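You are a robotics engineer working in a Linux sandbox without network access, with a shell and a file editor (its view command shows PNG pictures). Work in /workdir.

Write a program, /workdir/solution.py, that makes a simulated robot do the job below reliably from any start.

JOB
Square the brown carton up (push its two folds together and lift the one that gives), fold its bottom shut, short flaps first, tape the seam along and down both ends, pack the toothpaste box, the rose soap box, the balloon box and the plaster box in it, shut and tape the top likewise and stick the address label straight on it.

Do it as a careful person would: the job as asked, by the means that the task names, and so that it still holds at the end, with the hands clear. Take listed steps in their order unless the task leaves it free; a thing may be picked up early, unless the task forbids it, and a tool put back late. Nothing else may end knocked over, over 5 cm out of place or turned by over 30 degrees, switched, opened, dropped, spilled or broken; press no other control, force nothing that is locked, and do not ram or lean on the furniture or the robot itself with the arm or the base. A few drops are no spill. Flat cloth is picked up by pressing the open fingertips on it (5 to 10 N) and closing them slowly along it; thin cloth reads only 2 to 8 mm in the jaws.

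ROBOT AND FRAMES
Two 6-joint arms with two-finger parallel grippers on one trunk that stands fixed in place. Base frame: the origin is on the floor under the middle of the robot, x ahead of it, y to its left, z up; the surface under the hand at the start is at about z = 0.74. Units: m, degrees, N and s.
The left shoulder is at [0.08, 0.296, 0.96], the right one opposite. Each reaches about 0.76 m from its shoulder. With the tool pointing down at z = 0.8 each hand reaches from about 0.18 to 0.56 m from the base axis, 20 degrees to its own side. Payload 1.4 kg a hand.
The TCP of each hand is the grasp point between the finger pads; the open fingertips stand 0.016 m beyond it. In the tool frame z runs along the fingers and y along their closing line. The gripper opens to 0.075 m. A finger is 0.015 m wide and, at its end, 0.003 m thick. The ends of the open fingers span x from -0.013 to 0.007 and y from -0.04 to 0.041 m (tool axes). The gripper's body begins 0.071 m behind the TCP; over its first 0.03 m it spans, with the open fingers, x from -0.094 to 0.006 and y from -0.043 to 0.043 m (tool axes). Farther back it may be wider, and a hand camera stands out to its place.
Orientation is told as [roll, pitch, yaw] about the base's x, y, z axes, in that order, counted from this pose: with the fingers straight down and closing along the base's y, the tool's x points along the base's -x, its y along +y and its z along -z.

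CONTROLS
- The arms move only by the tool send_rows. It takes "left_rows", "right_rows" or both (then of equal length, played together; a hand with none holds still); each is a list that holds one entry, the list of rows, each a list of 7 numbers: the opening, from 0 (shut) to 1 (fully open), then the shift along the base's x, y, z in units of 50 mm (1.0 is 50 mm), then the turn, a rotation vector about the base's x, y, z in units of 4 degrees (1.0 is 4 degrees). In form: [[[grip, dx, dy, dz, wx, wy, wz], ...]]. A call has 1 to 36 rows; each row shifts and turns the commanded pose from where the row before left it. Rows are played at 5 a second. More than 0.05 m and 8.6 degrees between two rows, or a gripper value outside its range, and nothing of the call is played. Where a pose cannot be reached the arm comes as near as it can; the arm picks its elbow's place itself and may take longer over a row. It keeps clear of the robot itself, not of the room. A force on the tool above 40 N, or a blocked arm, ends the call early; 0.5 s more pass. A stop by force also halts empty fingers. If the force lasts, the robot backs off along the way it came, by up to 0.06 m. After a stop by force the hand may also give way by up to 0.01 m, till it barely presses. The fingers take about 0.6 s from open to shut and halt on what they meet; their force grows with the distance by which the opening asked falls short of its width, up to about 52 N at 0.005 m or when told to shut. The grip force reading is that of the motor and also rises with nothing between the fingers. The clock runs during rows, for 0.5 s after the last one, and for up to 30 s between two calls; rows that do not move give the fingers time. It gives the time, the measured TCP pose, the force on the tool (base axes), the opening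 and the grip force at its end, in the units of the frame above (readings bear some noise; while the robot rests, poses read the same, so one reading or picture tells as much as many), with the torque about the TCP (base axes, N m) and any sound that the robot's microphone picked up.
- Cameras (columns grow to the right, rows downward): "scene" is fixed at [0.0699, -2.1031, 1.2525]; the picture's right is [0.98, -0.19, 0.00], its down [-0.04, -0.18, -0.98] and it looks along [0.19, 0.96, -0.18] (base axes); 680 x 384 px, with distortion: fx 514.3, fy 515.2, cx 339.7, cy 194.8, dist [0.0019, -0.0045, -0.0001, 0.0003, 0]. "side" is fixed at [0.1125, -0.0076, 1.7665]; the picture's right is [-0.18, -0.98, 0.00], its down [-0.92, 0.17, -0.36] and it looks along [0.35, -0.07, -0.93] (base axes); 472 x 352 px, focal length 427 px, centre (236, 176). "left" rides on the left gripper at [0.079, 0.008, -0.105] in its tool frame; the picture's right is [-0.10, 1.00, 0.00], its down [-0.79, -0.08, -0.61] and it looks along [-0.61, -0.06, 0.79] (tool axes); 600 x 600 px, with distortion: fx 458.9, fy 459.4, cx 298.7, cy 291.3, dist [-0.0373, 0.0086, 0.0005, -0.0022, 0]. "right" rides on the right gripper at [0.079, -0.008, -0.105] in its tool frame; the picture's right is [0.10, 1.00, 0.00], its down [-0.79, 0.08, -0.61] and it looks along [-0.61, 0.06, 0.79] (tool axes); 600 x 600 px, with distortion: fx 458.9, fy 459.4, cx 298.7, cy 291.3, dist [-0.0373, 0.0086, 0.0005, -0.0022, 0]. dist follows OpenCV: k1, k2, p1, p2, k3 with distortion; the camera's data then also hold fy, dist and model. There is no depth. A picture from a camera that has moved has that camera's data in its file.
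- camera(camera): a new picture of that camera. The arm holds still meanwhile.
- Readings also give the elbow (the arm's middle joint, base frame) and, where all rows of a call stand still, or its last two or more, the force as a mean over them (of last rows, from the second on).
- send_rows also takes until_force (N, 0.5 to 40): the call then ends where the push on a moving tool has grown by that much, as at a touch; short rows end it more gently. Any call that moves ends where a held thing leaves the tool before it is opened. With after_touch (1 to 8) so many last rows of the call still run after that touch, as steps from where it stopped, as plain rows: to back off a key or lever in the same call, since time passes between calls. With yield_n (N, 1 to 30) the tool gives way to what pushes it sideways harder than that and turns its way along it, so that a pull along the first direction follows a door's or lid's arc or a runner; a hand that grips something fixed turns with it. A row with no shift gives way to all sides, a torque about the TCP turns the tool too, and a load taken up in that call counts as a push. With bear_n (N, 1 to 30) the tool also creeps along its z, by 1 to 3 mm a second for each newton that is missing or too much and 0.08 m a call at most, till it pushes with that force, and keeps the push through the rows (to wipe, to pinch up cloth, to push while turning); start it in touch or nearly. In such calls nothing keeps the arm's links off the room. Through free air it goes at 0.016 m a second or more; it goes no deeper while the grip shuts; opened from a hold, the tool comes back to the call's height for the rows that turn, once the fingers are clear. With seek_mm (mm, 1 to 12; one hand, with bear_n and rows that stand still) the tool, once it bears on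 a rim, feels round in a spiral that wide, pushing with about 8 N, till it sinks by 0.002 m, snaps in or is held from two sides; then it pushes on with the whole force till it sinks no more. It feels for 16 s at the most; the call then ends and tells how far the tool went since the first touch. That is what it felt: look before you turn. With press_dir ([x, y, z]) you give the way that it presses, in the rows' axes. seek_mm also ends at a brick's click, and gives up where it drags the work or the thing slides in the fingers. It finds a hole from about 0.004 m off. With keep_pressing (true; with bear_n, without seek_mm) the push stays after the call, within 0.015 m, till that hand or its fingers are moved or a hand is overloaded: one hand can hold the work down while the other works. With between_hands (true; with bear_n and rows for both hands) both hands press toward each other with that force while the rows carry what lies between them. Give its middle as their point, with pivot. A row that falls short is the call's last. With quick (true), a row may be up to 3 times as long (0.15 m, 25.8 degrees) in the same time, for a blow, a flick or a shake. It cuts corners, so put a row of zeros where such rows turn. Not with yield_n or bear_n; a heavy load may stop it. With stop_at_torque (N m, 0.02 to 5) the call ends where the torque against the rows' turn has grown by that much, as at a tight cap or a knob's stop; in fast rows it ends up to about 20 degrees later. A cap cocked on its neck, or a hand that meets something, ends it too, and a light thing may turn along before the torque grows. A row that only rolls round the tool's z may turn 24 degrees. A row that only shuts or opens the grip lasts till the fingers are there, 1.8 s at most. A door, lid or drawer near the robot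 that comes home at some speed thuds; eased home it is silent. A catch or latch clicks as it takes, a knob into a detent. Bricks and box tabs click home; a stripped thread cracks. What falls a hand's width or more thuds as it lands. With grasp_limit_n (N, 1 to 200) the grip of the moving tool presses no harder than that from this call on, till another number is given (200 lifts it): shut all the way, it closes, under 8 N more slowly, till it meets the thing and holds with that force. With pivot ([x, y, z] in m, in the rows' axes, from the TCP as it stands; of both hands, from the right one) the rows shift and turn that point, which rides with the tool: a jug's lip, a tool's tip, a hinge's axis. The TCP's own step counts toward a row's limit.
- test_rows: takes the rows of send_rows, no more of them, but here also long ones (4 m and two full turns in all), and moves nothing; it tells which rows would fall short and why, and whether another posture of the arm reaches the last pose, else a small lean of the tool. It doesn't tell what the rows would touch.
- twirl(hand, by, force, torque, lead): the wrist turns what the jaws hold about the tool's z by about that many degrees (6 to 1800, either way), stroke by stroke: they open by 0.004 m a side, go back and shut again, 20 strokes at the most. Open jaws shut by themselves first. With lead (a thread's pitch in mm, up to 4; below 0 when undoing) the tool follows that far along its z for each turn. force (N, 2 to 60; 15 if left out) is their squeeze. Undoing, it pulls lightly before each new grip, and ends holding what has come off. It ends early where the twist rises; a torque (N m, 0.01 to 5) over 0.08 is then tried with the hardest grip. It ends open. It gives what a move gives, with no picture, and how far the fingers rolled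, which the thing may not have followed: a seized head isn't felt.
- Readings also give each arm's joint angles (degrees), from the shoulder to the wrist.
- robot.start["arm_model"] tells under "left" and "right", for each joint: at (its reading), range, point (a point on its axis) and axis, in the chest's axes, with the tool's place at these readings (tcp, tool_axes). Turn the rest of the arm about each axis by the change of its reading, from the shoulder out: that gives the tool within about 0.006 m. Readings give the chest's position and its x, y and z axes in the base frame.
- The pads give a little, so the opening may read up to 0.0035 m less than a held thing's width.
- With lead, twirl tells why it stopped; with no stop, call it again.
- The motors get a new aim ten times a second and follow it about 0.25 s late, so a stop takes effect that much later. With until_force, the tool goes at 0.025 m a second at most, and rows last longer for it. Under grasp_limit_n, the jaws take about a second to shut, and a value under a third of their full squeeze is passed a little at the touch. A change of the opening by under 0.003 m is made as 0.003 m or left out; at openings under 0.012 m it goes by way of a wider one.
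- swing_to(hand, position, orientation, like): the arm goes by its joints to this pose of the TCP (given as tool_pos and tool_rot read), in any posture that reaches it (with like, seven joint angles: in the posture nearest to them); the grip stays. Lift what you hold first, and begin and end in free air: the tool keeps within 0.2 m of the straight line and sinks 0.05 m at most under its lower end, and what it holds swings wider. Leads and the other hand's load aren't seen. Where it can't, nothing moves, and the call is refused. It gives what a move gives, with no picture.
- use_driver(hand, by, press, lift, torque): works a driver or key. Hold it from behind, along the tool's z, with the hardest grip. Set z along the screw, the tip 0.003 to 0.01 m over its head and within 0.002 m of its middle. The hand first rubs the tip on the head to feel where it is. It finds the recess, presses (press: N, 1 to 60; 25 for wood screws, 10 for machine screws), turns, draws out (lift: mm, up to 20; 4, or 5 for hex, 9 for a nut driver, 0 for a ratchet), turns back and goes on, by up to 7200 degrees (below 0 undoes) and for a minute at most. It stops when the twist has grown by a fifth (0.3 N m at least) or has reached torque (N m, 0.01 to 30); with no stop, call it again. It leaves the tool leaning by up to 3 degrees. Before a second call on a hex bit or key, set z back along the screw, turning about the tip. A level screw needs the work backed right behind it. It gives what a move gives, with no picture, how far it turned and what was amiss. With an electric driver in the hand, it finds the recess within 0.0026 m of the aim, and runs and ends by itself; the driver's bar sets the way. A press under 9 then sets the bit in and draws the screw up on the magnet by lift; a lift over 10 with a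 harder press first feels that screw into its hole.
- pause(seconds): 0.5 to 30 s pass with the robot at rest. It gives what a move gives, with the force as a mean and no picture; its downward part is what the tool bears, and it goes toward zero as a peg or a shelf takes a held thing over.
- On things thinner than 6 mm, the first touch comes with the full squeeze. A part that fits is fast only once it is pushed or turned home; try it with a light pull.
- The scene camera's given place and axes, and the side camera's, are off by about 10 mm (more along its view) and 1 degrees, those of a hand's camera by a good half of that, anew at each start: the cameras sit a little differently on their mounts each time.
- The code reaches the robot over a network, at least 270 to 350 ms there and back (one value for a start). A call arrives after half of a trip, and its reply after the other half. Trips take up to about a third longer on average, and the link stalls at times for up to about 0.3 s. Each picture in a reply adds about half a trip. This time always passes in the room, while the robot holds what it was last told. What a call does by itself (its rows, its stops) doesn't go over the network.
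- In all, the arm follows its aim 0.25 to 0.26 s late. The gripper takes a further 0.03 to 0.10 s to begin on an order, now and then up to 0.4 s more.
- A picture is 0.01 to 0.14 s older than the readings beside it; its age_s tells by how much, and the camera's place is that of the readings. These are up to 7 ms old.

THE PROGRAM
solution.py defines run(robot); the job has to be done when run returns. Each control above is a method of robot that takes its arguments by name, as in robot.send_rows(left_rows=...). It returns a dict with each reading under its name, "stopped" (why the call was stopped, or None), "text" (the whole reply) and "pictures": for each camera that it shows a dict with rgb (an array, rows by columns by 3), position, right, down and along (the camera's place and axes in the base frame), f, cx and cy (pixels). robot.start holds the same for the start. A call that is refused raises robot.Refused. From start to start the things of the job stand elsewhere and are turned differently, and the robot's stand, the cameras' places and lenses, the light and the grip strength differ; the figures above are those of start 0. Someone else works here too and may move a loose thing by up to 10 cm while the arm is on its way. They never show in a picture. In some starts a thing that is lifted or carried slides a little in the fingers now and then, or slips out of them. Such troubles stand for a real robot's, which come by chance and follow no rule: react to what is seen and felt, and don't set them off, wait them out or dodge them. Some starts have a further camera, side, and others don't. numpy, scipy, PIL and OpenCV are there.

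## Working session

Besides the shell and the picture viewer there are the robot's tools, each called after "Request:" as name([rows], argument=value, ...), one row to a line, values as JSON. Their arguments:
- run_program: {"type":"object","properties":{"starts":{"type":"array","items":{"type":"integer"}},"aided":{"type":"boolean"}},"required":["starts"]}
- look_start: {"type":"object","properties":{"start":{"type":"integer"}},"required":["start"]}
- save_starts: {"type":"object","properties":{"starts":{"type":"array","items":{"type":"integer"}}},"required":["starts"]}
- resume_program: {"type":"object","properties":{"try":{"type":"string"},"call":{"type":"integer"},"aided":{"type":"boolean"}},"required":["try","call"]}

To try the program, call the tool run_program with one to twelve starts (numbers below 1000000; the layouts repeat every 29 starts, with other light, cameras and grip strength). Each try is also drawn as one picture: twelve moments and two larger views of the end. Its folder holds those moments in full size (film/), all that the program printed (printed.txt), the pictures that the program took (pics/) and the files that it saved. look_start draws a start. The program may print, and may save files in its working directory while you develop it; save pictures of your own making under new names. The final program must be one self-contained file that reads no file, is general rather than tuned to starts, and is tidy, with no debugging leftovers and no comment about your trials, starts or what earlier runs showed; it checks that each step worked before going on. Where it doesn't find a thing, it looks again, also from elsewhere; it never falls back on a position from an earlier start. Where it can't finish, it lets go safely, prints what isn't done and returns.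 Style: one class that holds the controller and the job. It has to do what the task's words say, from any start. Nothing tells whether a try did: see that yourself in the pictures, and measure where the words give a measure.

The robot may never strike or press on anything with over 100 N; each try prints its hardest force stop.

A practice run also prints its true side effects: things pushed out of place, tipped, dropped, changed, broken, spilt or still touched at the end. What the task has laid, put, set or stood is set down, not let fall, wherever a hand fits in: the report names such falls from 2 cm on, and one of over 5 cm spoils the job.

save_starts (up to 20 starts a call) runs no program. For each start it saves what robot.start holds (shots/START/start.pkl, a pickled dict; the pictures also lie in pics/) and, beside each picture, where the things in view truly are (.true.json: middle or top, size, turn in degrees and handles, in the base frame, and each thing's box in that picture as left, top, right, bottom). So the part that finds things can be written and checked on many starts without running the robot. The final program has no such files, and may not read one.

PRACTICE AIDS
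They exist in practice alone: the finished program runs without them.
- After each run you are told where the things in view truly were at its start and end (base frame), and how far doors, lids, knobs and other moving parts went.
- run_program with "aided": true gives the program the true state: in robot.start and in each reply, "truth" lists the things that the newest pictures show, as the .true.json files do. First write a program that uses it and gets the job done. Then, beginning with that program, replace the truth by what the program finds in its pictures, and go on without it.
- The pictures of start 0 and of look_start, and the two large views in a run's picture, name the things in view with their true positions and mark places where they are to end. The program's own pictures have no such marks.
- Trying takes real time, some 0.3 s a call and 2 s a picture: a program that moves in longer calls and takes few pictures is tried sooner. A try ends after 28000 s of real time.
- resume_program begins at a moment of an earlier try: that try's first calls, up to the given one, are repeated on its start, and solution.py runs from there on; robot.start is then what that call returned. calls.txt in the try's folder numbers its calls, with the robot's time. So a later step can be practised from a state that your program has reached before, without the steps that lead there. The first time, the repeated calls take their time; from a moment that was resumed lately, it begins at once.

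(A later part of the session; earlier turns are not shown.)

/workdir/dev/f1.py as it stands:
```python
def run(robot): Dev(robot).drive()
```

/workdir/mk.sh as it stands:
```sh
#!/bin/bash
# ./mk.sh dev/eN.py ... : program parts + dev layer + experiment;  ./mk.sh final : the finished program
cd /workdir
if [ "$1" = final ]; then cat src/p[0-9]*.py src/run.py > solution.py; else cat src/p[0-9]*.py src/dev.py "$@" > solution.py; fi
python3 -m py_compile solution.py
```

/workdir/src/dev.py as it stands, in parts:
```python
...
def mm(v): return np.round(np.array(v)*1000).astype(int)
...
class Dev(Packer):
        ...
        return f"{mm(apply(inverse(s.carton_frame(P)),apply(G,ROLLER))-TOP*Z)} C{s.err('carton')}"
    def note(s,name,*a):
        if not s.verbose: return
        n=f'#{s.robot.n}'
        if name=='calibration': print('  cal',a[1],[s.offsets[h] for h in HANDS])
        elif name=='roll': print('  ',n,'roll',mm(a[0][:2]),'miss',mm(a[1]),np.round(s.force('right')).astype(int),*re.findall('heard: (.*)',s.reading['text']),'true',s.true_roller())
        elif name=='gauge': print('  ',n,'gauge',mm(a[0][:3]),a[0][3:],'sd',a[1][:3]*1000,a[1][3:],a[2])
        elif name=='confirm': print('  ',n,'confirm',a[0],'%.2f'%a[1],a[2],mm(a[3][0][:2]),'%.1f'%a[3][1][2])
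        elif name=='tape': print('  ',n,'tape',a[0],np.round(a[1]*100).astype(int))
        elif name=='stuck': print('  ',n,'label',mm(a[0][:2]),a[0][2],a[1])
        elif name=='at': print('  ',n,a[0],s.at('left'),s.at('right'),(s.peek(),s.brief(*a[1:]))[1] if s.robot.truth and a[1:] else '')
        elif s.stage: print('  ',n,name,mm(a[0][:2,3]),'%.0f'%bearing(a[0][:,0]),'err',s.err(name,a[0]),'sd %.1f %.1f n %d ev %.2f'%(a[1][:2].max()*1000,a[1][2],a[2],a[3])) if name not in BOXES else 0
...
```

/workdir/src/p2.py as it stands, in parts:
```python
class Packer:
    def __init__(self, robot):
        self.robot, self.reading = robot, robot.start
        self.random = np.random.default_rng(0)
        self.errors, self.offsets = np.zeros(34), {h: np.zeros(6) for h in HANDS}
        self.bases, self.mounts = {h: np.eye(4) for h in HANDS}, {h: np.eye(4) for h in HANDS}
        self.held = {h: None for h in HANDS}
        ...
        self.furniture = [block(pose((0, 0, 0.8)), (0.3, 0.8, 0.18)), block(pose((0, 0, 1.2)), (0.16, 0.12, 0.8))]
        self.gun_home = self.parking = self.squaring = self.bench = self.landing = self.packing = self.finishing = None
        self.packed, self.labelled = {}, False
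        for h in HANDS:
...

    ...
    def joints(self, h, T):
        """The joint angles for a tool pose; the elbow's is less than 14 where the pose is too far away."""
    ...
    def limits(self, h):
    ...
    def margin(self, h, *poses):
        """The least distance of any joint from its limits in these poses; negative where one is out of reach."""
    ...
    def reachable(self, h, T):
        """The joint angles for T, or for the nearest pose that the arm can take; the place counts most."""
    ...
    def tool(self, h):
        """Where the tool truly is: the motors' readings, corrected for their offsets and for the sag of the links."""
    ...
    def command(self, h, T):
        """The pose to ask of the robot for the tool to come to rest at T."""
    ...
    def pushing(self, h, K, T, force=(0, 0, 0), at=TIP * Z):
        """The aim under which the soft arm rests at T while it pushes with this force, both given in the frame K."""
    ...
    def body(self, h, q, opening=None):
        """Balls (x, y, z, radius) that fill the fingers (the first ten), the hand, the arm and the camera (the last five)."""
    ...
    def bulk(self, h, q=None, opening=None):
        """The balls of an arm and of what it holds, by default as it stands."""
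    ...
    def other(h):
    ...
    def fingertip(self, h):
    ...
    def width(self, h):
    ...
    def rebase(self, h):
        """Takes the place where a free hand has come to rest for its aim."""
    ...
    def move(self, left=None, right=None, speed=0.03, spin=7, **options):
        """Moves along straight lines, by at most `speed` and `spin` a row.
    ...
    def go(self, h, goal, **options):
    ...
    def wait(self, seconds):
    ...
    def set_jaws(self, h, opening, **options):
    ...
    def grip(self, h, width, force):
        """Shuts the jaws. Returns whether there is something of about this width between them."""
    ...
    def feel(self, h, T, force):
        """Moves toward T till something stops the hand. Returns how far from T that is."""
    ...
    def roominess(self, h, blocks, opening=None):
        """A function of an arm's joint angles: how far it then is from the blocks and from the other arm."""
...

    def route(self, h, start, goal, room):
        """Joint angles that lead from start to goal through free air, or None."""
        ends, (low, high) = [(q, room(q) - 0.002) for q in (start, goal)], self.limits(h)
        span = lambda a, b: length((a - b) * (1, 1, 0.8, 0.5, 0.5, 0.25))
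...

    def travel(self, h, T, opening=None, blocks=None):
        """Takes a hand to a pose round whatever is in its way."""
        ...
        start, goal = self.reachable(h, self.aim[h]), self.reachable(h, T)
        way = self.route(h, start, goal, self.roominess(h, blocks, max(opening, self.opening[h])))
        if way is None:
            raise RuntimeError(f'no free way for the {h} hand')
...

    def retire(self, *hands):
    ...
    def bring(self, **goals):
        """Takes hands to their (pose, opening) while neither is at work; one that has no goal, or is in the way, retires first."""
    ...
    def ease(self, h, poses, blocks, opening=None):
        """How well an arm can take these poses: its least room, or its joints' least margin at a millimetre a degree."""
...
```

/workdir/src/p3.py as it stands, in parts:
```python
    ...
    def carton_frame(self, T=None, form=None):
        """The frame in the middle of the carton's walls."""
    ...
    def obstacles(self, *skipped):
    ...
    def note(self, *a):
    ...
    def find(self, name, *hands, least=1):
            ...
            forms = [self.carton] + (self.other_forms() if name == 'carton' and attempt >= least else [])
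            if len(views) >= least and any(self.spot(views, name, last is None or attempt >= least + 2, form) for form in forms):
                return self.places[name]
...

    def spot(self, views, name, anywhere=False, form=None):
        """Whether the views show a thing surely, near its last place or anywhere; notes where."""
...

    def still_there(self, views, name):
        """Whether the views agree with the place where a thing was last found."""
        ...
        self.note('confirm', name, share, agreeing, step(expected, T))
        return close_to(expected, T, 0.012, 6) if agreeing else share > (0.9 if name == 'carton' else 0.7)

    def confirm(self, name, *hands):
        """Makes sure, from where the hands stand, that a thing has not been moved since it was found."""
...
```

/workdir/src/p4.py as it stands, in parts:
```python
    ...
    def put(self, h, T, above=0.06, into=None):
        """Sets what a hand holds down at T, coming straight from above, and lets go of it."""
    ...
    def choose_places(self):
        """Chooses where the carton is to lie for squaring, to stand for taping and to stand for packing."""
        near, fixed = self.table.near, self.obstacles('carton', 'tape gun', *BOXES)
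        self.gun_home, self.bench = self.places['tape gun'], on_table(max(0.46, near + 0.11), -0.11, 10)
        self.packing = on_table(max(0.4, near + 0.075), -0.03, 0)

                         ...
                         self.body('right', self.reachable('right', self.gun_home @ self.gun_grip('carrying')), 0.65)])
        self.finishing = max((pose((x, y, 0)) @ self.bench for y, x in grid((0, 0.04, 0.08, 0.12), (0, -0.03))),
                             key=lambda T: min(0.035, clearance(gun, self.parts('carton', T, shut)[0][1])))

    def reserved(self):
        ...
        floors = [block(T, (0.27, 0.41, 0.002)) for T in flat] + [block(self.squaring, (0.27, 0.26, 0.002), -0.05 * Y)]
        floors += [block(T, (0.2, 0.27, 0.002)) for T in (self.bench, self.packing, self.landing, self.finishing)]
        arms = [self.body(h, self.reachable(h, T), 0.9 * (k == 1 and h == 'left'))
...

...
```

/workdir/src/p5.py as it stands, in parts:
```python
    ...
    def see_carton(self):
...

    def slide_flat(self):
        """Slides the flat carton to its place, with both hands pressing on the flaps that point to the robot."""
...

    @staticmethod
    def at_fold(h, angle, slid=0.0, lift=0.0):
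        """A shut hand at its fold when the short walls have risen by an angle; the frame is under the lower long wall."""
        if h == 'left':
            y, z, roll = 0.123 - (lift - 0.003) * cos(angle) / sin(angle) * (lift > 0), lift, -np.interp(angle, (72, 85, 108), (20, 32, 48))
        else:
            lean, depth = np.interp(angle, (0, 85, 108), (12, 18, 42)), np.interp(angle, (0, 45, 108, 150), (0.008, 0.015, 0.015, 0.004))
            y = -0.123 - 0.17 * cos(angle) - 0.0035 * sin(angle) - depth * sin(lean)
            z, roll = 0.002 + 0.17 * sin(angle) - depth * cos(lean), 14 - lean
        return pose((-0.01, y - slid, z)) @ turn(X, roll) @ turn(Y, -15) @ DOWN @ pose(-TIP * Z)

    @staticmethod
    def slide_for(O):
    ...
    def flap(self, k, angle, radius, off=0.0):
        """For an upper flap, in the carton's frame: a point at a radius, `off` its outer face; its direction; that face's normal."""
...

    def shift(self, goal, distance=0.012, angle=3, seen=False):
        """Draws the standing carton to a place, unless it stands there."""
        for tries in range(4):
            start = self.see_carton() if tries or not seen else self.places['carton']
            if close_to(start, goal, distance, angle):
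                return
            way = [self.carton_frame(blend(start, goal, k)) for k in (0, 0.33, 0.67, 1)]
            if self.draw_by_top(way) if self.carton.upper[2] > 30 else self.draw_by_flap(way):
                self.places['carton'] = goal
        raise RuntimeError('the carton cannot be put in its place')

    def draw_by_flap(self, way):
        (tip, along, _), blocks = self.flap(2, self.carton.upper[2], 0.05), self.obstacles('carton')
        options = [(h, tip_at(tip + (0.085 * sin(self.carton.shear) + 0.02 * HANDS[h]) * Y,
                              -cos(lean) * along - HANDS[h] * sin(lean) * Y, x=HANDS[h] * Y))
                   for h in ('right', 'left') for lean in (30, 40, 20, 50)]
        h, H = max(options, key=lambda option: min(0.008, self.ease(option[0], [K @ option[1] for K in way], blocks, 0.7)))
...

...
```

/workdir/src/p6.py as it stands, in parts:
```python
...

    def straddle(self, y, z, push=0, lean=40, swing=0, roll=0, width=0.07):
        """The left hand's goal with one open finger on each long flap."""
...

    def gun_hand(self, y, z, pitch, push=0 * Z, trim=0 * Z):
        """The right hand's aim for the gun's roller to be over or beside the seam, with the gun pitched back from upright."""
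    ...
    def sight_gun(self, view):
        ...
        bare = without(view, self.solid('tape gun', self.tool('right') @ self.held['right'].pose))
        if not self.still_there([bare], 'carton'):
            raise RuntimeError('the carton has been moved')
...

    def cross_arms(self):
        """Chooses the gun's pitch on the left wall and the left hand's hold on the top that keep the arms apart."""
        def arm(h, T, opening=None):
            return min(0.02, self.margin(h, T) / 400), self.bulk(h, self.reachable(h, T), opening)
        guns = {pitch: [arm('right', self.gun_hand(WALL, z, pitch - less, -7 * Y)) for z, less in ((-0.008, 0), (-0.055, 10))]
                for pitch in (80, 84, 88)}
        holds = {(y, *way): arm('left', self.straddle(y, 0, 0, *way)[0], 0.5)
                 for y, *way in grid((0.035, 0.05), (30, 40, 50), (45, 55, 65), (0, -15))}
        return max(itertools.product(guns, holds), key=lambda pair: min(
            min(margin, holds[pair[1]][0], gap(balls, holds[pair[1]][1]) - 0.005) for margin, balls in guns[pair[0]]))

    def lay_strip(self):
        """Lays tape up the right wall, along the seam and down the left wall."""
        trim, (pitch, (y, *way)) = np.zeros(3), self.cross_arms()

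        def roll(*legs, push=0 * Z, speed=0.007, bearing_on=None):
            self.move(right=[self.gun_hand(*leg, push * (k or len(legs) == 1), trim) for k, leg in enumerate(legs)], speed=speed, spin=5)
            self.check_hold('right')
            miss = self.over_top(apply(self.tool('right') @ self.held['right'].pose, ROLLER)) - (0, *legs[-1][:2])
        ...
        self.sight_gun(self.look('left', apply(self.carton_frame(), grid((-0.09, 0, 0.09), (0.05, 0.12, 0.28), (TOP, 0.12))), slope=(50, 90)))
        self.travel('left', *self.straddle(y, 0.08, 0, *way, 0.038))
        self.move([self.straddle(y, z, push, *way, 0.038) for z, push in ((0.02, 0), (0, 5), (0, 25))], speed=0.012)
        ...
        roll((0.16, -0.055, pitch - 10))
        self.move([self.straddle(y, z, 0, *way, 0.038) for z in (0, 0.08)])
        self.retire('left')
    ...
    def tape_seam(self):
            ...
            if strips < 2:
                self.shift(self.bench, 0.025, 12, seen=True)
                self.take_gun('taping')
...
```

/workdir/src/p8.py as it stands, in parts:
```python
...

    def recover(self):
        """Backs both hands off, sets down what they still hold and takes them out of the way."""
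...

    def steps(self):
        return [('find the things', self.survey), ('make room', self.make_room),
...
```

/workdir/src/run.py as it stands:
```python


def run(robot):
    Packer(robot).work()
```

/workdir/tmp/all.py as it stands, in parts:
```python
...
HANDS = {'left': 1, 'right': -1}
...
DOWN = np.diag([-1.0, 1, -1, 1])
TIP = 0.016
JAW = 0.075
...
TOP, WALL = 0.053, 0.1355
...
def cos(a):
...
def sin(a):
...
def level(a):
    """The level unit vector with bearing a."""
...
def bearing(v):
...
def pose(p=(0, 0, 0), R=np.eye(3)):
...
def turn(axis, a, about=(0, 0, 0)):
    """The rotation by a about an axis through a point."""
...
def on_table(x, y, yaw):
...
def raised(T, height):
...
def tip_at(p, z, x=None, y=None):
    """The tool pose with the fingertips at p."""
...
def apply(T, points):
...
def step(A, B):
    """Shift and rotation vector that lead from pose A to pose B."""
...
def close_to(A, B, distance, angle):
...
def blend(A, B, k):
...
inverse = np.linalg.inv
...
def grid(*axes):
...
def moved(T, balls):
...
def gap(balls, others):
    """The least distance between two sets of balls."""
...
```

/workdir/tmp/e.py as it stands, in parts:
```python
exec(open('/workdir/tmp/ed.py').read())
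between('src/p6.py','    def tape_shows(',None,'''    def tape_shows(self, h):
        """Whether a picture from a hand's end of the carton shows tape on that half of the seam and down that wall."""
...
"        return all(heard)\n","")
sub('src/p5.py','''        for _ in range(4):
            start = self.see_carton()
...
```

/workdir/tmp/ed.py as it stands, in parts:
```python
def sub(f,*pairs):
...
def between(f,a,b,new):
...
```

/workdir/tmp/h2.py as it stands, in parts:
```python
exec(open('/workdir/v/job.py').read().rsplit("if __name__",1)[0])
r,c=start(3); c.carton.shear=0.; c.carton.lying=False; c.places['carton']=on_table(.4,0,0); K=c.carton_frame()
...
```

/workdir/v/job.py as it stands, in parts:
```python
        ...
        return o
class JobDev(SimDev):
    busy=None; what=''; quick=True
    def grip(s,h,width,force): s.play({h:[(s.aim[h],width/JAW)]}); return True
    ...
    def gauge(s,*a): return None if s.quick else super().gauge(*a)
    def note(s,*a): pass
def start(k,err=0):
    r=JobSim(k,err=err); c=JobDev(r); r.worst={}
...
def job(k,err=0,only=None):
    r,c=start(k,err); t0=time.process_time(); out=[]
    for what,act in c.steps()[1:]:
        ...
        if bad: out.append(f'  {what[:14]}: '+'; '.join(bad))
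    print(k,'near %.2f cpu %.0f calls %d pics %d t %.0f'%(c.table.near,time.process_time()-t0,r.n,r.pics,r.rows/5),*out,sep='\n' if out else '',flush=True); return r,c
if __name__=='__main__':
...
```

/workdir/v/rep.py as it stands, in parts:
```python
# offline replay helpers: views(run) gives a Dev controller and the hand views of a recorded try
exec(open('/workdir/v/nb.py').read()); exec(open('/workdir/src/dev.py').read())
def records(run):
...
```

View /workdir/tmp/m.png

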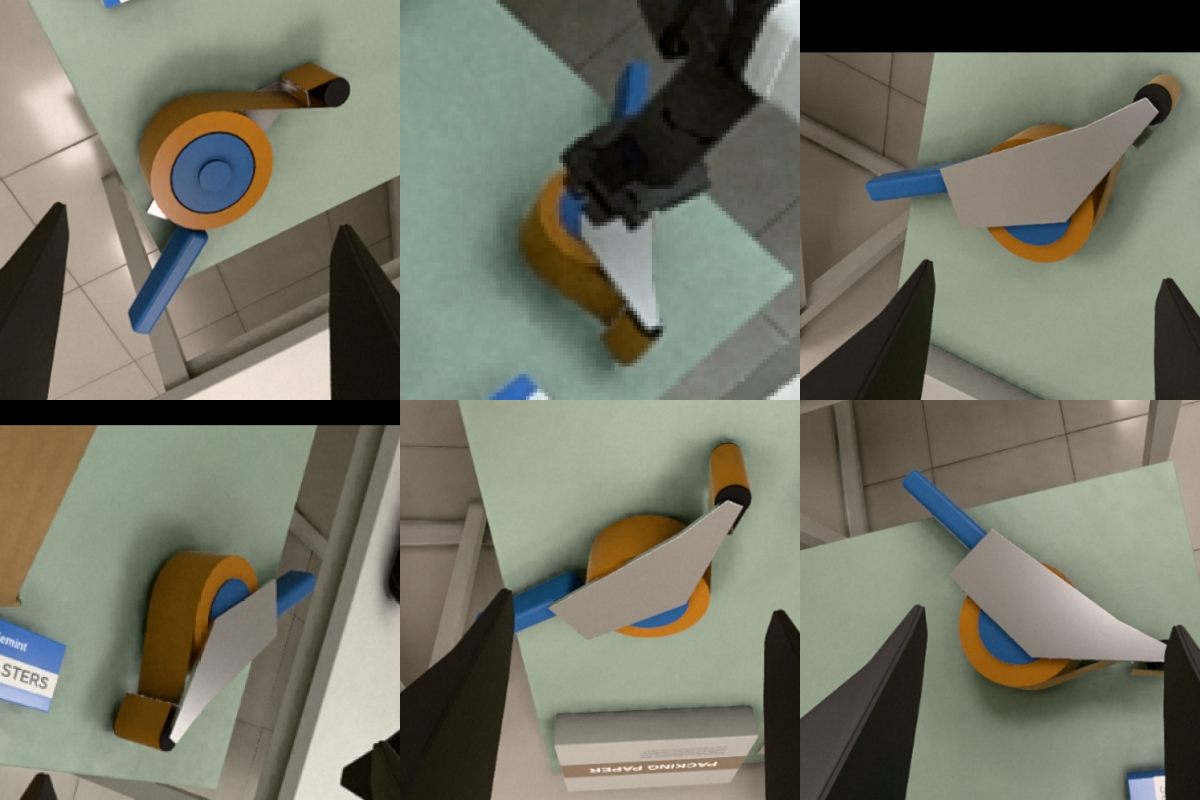

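```bash
cd /workdir && python3 - <<'E'
exec(open('tmp/ed.py').read())
# places
sub('src/p4.py',"self.gun_home, self.bench = self.places['tape gun'], on_table(max(0.46, near + 0.11), -0.11, 10)\n",
"self.gun_home, self.bench = self.places['tape gun'], on_table(max(0.455, near + 0.105), -0.11, -2)\n        self.taping = on_table(self.bench[0, 3] + 0.005, -0.12, 5)\n",
"self.finishing = max((pose((x, y, 0)) @ self.bench for","self.finishing = max((pose((x, y, 0)) @ self.taping for",
"for T in (self.bench, self.packing, self.landing, self.finishing)]","for T in (self.bench, self.taping, self.packing, self.landing, self.finishing)]",
"to stand for taping and to stand for packing.","and where to stand for each later step.")
sub('src/p2.py',"self.gun_home = self.parking = self.squaring = self.bench = self.landing = self.packing = self.finishing = None",
"self.gun_home = self.parking = None\n        self.squaring = self.bench = self.taping = self.landing = self.packing = self.finishing = None",
"    def route(self, h, start, goal, room):\n        \"\"\"Joint angles that lead from start to goal through free air, or None.\"\"\"\n        ends, (low, high) = [(q, room(q) - 0.002) for q in (start, goal)], self.limits(h)",
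"    def route(self, h, start, goal, room, slack):\n        \"\"\"Joint angles that lead from start to goal through free air, or None. Near its ends the way may be tighter.\"\"\"\n        ends, (low, high) = [(q, room(q) - slack) for q in (start, goal)], self.limits(h)",
"        way = self.route(h, start, goal, self.roominess(h, blocks, max(opening, self.opening[h])))\n",
"        room = self.roominess(h, blocks, max(opening, self.opening[h]))\n        way = self.route(h, start, goal, room, 0.002) or self.route(h, start, goal, room, 0.014)\n")
# dragging
between('src/p5.py',"    def slide_flat(self):","    @staticmethod\n    def at_fold",'''    def drag(self, goal, grips, press, opening):
        """Slides the carton to a place with both hands pressing on it; grips(h) are a hand's possible poses on it."""
        start, blocks = self.places['carton'], self.obstacles('carton')
        way = [blend(start, goal, k) for k in (0, 0.5, 1)]
        hands = {h: max(grips(h), key=lambda H: min(0.012, self.ease(h, [T @ H for T in way], blocks, opening))) for h in HANDS}
        at = lambda h, T, push=press: self.pushing(h, np.eye(4), T @ hands[h], -push * Z)
        self.bring(**{h: (raised(at(h, start, 0), 0.08), opening) for h in HANDS})
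        self.confirm('carton', *HANDS)
        self.move(**{h: raised(at(h, start, 0), 0.03) for h in HANDS}, speed=0.015)
        for h in HANDS if self.carton.lying else ():
            self.feel(h, raised(at(h, start, 0), -0.01), 4)
            hands[h] = raised(hands[h], self.tool(h)[2, 3] - (start @ hands[h])[2, 3])
        self.move(**{h: at(h, start) for h in HANDS}, speed=0.008)
        ends, leads = {h: apply(goal @ inverse(start), self.fingertip(h)) for h in HANDS}, {h: np.zeros(3) for h in HANDS}
        for _ in range(6):
            self.move(**{h: pose(leads[h]) @ at(h, goal) for h in HANDS}, speed=0.01, spin=3)
            lags = {h: (ends[h] - self.fingertip(h)) * (1, 1, 0) for h in HANDS}
            leads = {h: np.clip(leads[h] + lags[h], -0.03, 0.03) for h in HANDS}
            self.note('drag', lags)
            if max(map(length, lags.values())) < 0.003:
                break
        self.move(**{h: [at(h, goal), at(h, goal, 0), raised(at(h, goal, 0), 0.08)] for h in HANDS}, speed=0.012)
        self.places['carton'] = goal

    def slide_flat(self):
        """Slides the flat carton to its place by the flaps that point to the robot."""
        def grips(h):
            return [pose((-0.075, HANDS[h] * y, 0.008)) @ turn(Z, yaw) @ turn(X, -HANDS[h] * roll) @ turn(Y, -pitch) @ DOWN @ pose(-TIP * Z)
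                    for y, yaw, roll, pitch in grid((0.12, 0.08), (0, -25, 25), (0, 15, -15), (0, 15, 30))]
        for _ in range(4):
            if close_to(self.see_carton(), self.squaring, 0.018, 5):
                return
            self.drag(self.squaring, grips, 6, 0)
        raise RuntimeError('the flat carton does not slide')

''')
between('src/p5.py',"    def shift(self, goal","    def draw_by_flap",'''    def shift(self, goal, distance=0.012, angle=3, seen=False):
        """Draws the standing carton to a place, unless it stands there."""
        def on_top(h):
            return [self.carton_frame(np.eye(4)) @ self.astride(HANDS[h] * y, 0, lean, HANDS[h] * (90 + swing))
                    for y, lean, swing in grid((0.07, 0.09), (35, 42, 28), (0, 15, 30))]
        for tries in range(4):
            start = self.see_carton() if tries or not seen else self.places['carton']
            if close_to(start, goal, distance * (1 + tries / 4), angle * (1 + tries / 4)):
                return
            if self.carton.upper[2] > 30:
                self.drag(goal, on_top, 9, 0.93)
            else:
                self.draw_by_flap(goal)
        raise RuntimeError('the carton cannot be put in its place')

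''')
between('src/p5.py',"    def draw_by_flap",None,'''    def draw_by_flap(self, goal):
        way = [self.carton_frame(blend(self.places['carton'], goal, k)) for k in (0, 0.33, 0.67, 1)]
        (tip, along, _), blocks = self.flap(2, self.carton.upper[2], 0.05), self.obstacles('carton')
        options = [(h, tip_at(tip + (0.085 * sin(self.carton.shear) + 0.02 * HANDS[h]) * Y,
                              -cos(lean) * along - HANDS[h] * sin(lean) * Y, x=HANDS[h] * Y))
                   for h in ('right', 'left') for lean in (30, 40, 20, 50)]
        h, H = max(options, key=lambda option: min(0.008, self.ease(option[0], [K @ option[1] for K in way], blocks, 0.7)))
        self.bring(**{h: (way[0] @ H @ pose(-0.06 * Z), 0.7)})
        self.confirm('carton', h)
        self.go(h, way[0] @ H, speed=0.015)
        if self.grip(h, 0.0035, 15):
            self.go(h, [K @ H for K in way[1:]], speed=0.012, spin=3)
            self.places['carton'] = goal
        self.set_jaws(h, 0.6)
        self.go(h, self.aim[h] @ pose(-0.06 * Z))
''')
# taping
between('src/p6.py',"    def straddle(self","    def gun_hand",'''    @staticmethod
    def astride(y, z, lean, toward):
        """A hand over the seam, in the carton's frame, leaning toward a bearing."""
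        back = level(toward)
        return tip_at((0, y, TOP + z), -cos(lean) * Z - sin(lean) * back, x=back)

    def straddle(self, y, z, push=0, lean=40, swing=0, roll=0, width=0.07):
        """The left hand's goal with one open finger on each long flap."""
        T = self.astride(y, z, lean, 90 + swing) @ turn(Z, roll)
        return self.pushing('left', self.carton_frame(), T, -push * Z), width / JAW

''')
between('src/p6.py',"    def cross_arms(self","    def lay_strip",'''    def cross_arms(self):
        """Chooses the gun's pitch on the left wall and the left hand's hold on the top that keep the arms apart."""
        def arm(h, aims, opening=None):
            true = [self.bulk(h, self.reachable(h, T), opening) for T in aims]
            read = [moved(inverse(self.bases[h]), self.body(h, self.joints(h, self.bases[h] @ self.command(h, T)), opening)) for T in aims]
            return SimpleNamespace(room=min(0.03, self.margin(h, *aims) / 400), true=np.vstack(true), read=np.vstack(read))

        def room(pair):
            gun, hold = guns[pair[0]], holds[pair[1]]
            return min(gun.room, hold.room, gap(gun.true, hold.true), gap(gun.read, hold.read) - 0.003)
        guns = {pitch: arm('right', [self.gun_hand(0.15, -0.008, pitch), self.gun_hand(0.16, -0.058, pitch - 10)]) for pitch in (78, 82, 86)}
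        holds = {(y, *way): arm('left', [self.straddle(y, z, push, *way)[0] for z, push in ((0.04, 0), (0, 25))], 0.5)
                 for y, *way in grid((0, 0.025, 0.05), (30, 40, 50), (15, 30, 45, 60), (0, -20))}
        best = max(itertools.product(guns, holds), key=room)
        self.note('cross', best, room(best))
        return best

''')
sub('src/p6.py',"self.travel('left', *self.straddle(y, 0.08, 0, *way, 0.038))","self.travel('left', *self.straddle(y, 0.04, 0, *way, 0.038))",
"for z in (0, 0.08)])","for z in (0, 0.04)])",
"self.shift(self.bench, 0.025, 12, seen=True)","self.shift(self.taping, 0.02, 4.5, seen=True)",
"if not self.still_there([bare], 'carton'):","if not self.still_there([bare], 'carton', 0.03):")
sub('src/p3.py',"def still_there(self, views, name):","def still_there(self, views, name, distance=0.012):","close_to(expected, T, 0.012, 6) if agreeing","close_to(expected, T, distance, 6) if agreeing",
"any(self.spot(views, name, last is None","any(self.spot(views[-3:], name, last is None")
between('src/p8.py',"    def recover(self):","    def steps(self):",'''    def back_off(self, h):
        """Takes a hand a little away from whatever it touches, as far as the other arm leaves room."""
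        now, others = self.tool(h), self.bulk(self.other(h))
        room = lambda T: gap(self.bulk(h, self.reachable(h, T)), others)
        ways = [raised(now @ pose(-back * Z), up) for back, up in ((0.02, 0.05), (0, 0.035), (0.03, 0), (0, 0))]
        self.go(h, [now, next(T for T in ways if room(T) >= min(0.012, room(now) - 0.001))], speed=0.015)
        self.rebase(h)

    def recover(self):
        """Backs both hands off, sets down what they still hold and takes them out of the way."""
        self.wait(1)
        for h, held in self.held.items():
            if held and not self.holds(h):
                T = self.tool(h) @ held.pose
                self.places[held.name], self.held[h] = on_table(*T[:2, 3], bearing(T[:, 0])), None
        for h in HANDS:
            if not self.held[h] and self.width(h) > 0.001:
                self.set_jaws(h, min(1.0, self.width(h) / JAW + 0.2))
            self.back_off(h)
        self.retire(*(h for h in HANDS if not self.held[h]))
        for h, held in self.held.items():
            if held:
                self.put(h, held.origin)
                self.retire(h)

    def succeeds(self, what, action):
        try:
            action()
        except (RuntimeError, self.robot.Refused) as trouble:
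            print(f'Trying to {what}: {trouble}.')
            return False
        return True

    def attempt(self, what, action):
        """Whether an action succeeds in a few tries."""
        for _ in range(4):
            if self.succeeds(what, action):
                return True
            for _ in range(3):
                if self.succeeds('get the hands clear', self.recover):
                    break
        return False

''')
sub('src/dev.py',"        elif name=='tape':","        elif name=='drag': print('  ',n,'drag',*[mm(v[:2]) for v in a[0].values()])\n        elif name=='cross': print('  ',n,'cross',a[0][0],np.array(a[0][1])*(1000,1,1,1),mm(a[1]))\n        elif name=='tape':")
sub('v/job.py',"    def note(s,*a): pass\n","""    def note(s,name,*a):
        if name=='cross': s.crossed+=[int(a[1]*1000)]
    crossed=[]
    def sight_gun(s,v): pass
    def tape_shows(s,h): return s.carton.upper.min()>88
    def fold_flaps(s):
        super().fold_flaps(); s.places['carton']=pose((.006,-.01,0))@s.places['carton']@turn(Z,8+DRIFT)
""","class JobDev(SimDev):","DRIFT=0\nclass JobDev(SimDev):","r,c=start(k,err); t0","r,c=start(k,err); c.crossed=[]; t0","    print(k,'near","    print(k,c.crossed,'near")
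E
grep -n "Refused" v/job.py v/nb.py | head; (python3 v/job.py 0 8 > tmp/j1.txt 2>&1 &) ; python3 v/job.py 13 22 > tmp/j2.txt 2>&1; sleep 5; cat tmp/j1.txt tmp/j2.txt | cut -c1-220
```

```text
The label does not lie straight on the carton.
0
[30, 30]
near 0.26 cpu 86 calls 426 pics 79 t 636
  stand it on en: l-reach -4 stand_up:1221
  tape the botto: l-carton -3 lay_strip:1388<tape_seam:1439; l-reach -6 lay_strip:1387<tape_seam:1439
  pack the ballo: l-reach -6 put:952<put:40
  pack the plast: r-reach -3 put:952<put:40
  tape the top: l-carton -2 lay_strip:1388<tape_seam:1439
The label does not lie straight on the carton.
8
[30, 30]
near 0.37 cpu 72 calls 423 pics 78 t 614
  stand it on en: l-reach -15 stand_up:1221
  fold the botto: l-reach -5 fold_flaps:1305<fold_flaps:59
  tape the botto: l-carton -6 lay_strip:1388<tape_seam:1439; l-reach -9 lay_strip:1387<tape_seam:1439
  pack the tooth: l-reach -7 put:952<put:40
  pack the rose : l-carton -4 put:947<put:40; l-reach -4 put:952<put:40
  pack the plast: r-reach -4 put:952<put:40
  tape the top: l-carton -2 lay_strip:1388<tape_seam:1439
The label does not lie straight on the carton.
13
[30, 30]
near 0.26 cpu 87 calls 422 pics 79 t 628
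  stand it on en: l-reach -4 stand_up:1221
  tape the botto: l-carton -3 lay_strip:1388<tape_seam:1439; l-reach -6 lay_strip:1387<tape_seam:1439
  pack the rose : l-carton -3 put:947<put:40; l-reach -8 put:952<put:40
  pack the ballo: l-reach -6 put:952<put:40
  pack the plast: r-reach -3 put:952<put:40
  tape the top: l-carton -2 lay_strip:1388<tape_seam:1439
The label does not lie straight on the carton.
22
[30, 30]
near 0.30 cpu 70 calls 414 pics 78 t 627
  stand it on en: l-reach -4 stand_up:1221
  tape the botto: l-carton -3 lay_strip:1388<tape_seam:1439; l-reach -6 lay_strip:1387<tape_seam:1439
  pack the tooth: l-label -1 feel:37<take:921; l-reach -5 put:952<put:40
  pack the ballo: l-reach -6 put:952<put:40
  pack the plast: r-reach -3 put:952<put:40
  tape the top: l-carton -2 lay_strip:1388<tape_seam:1439
```

```bash
cd /workdir
./mk.sh dev/f1.py
```

```text
(no output)
```

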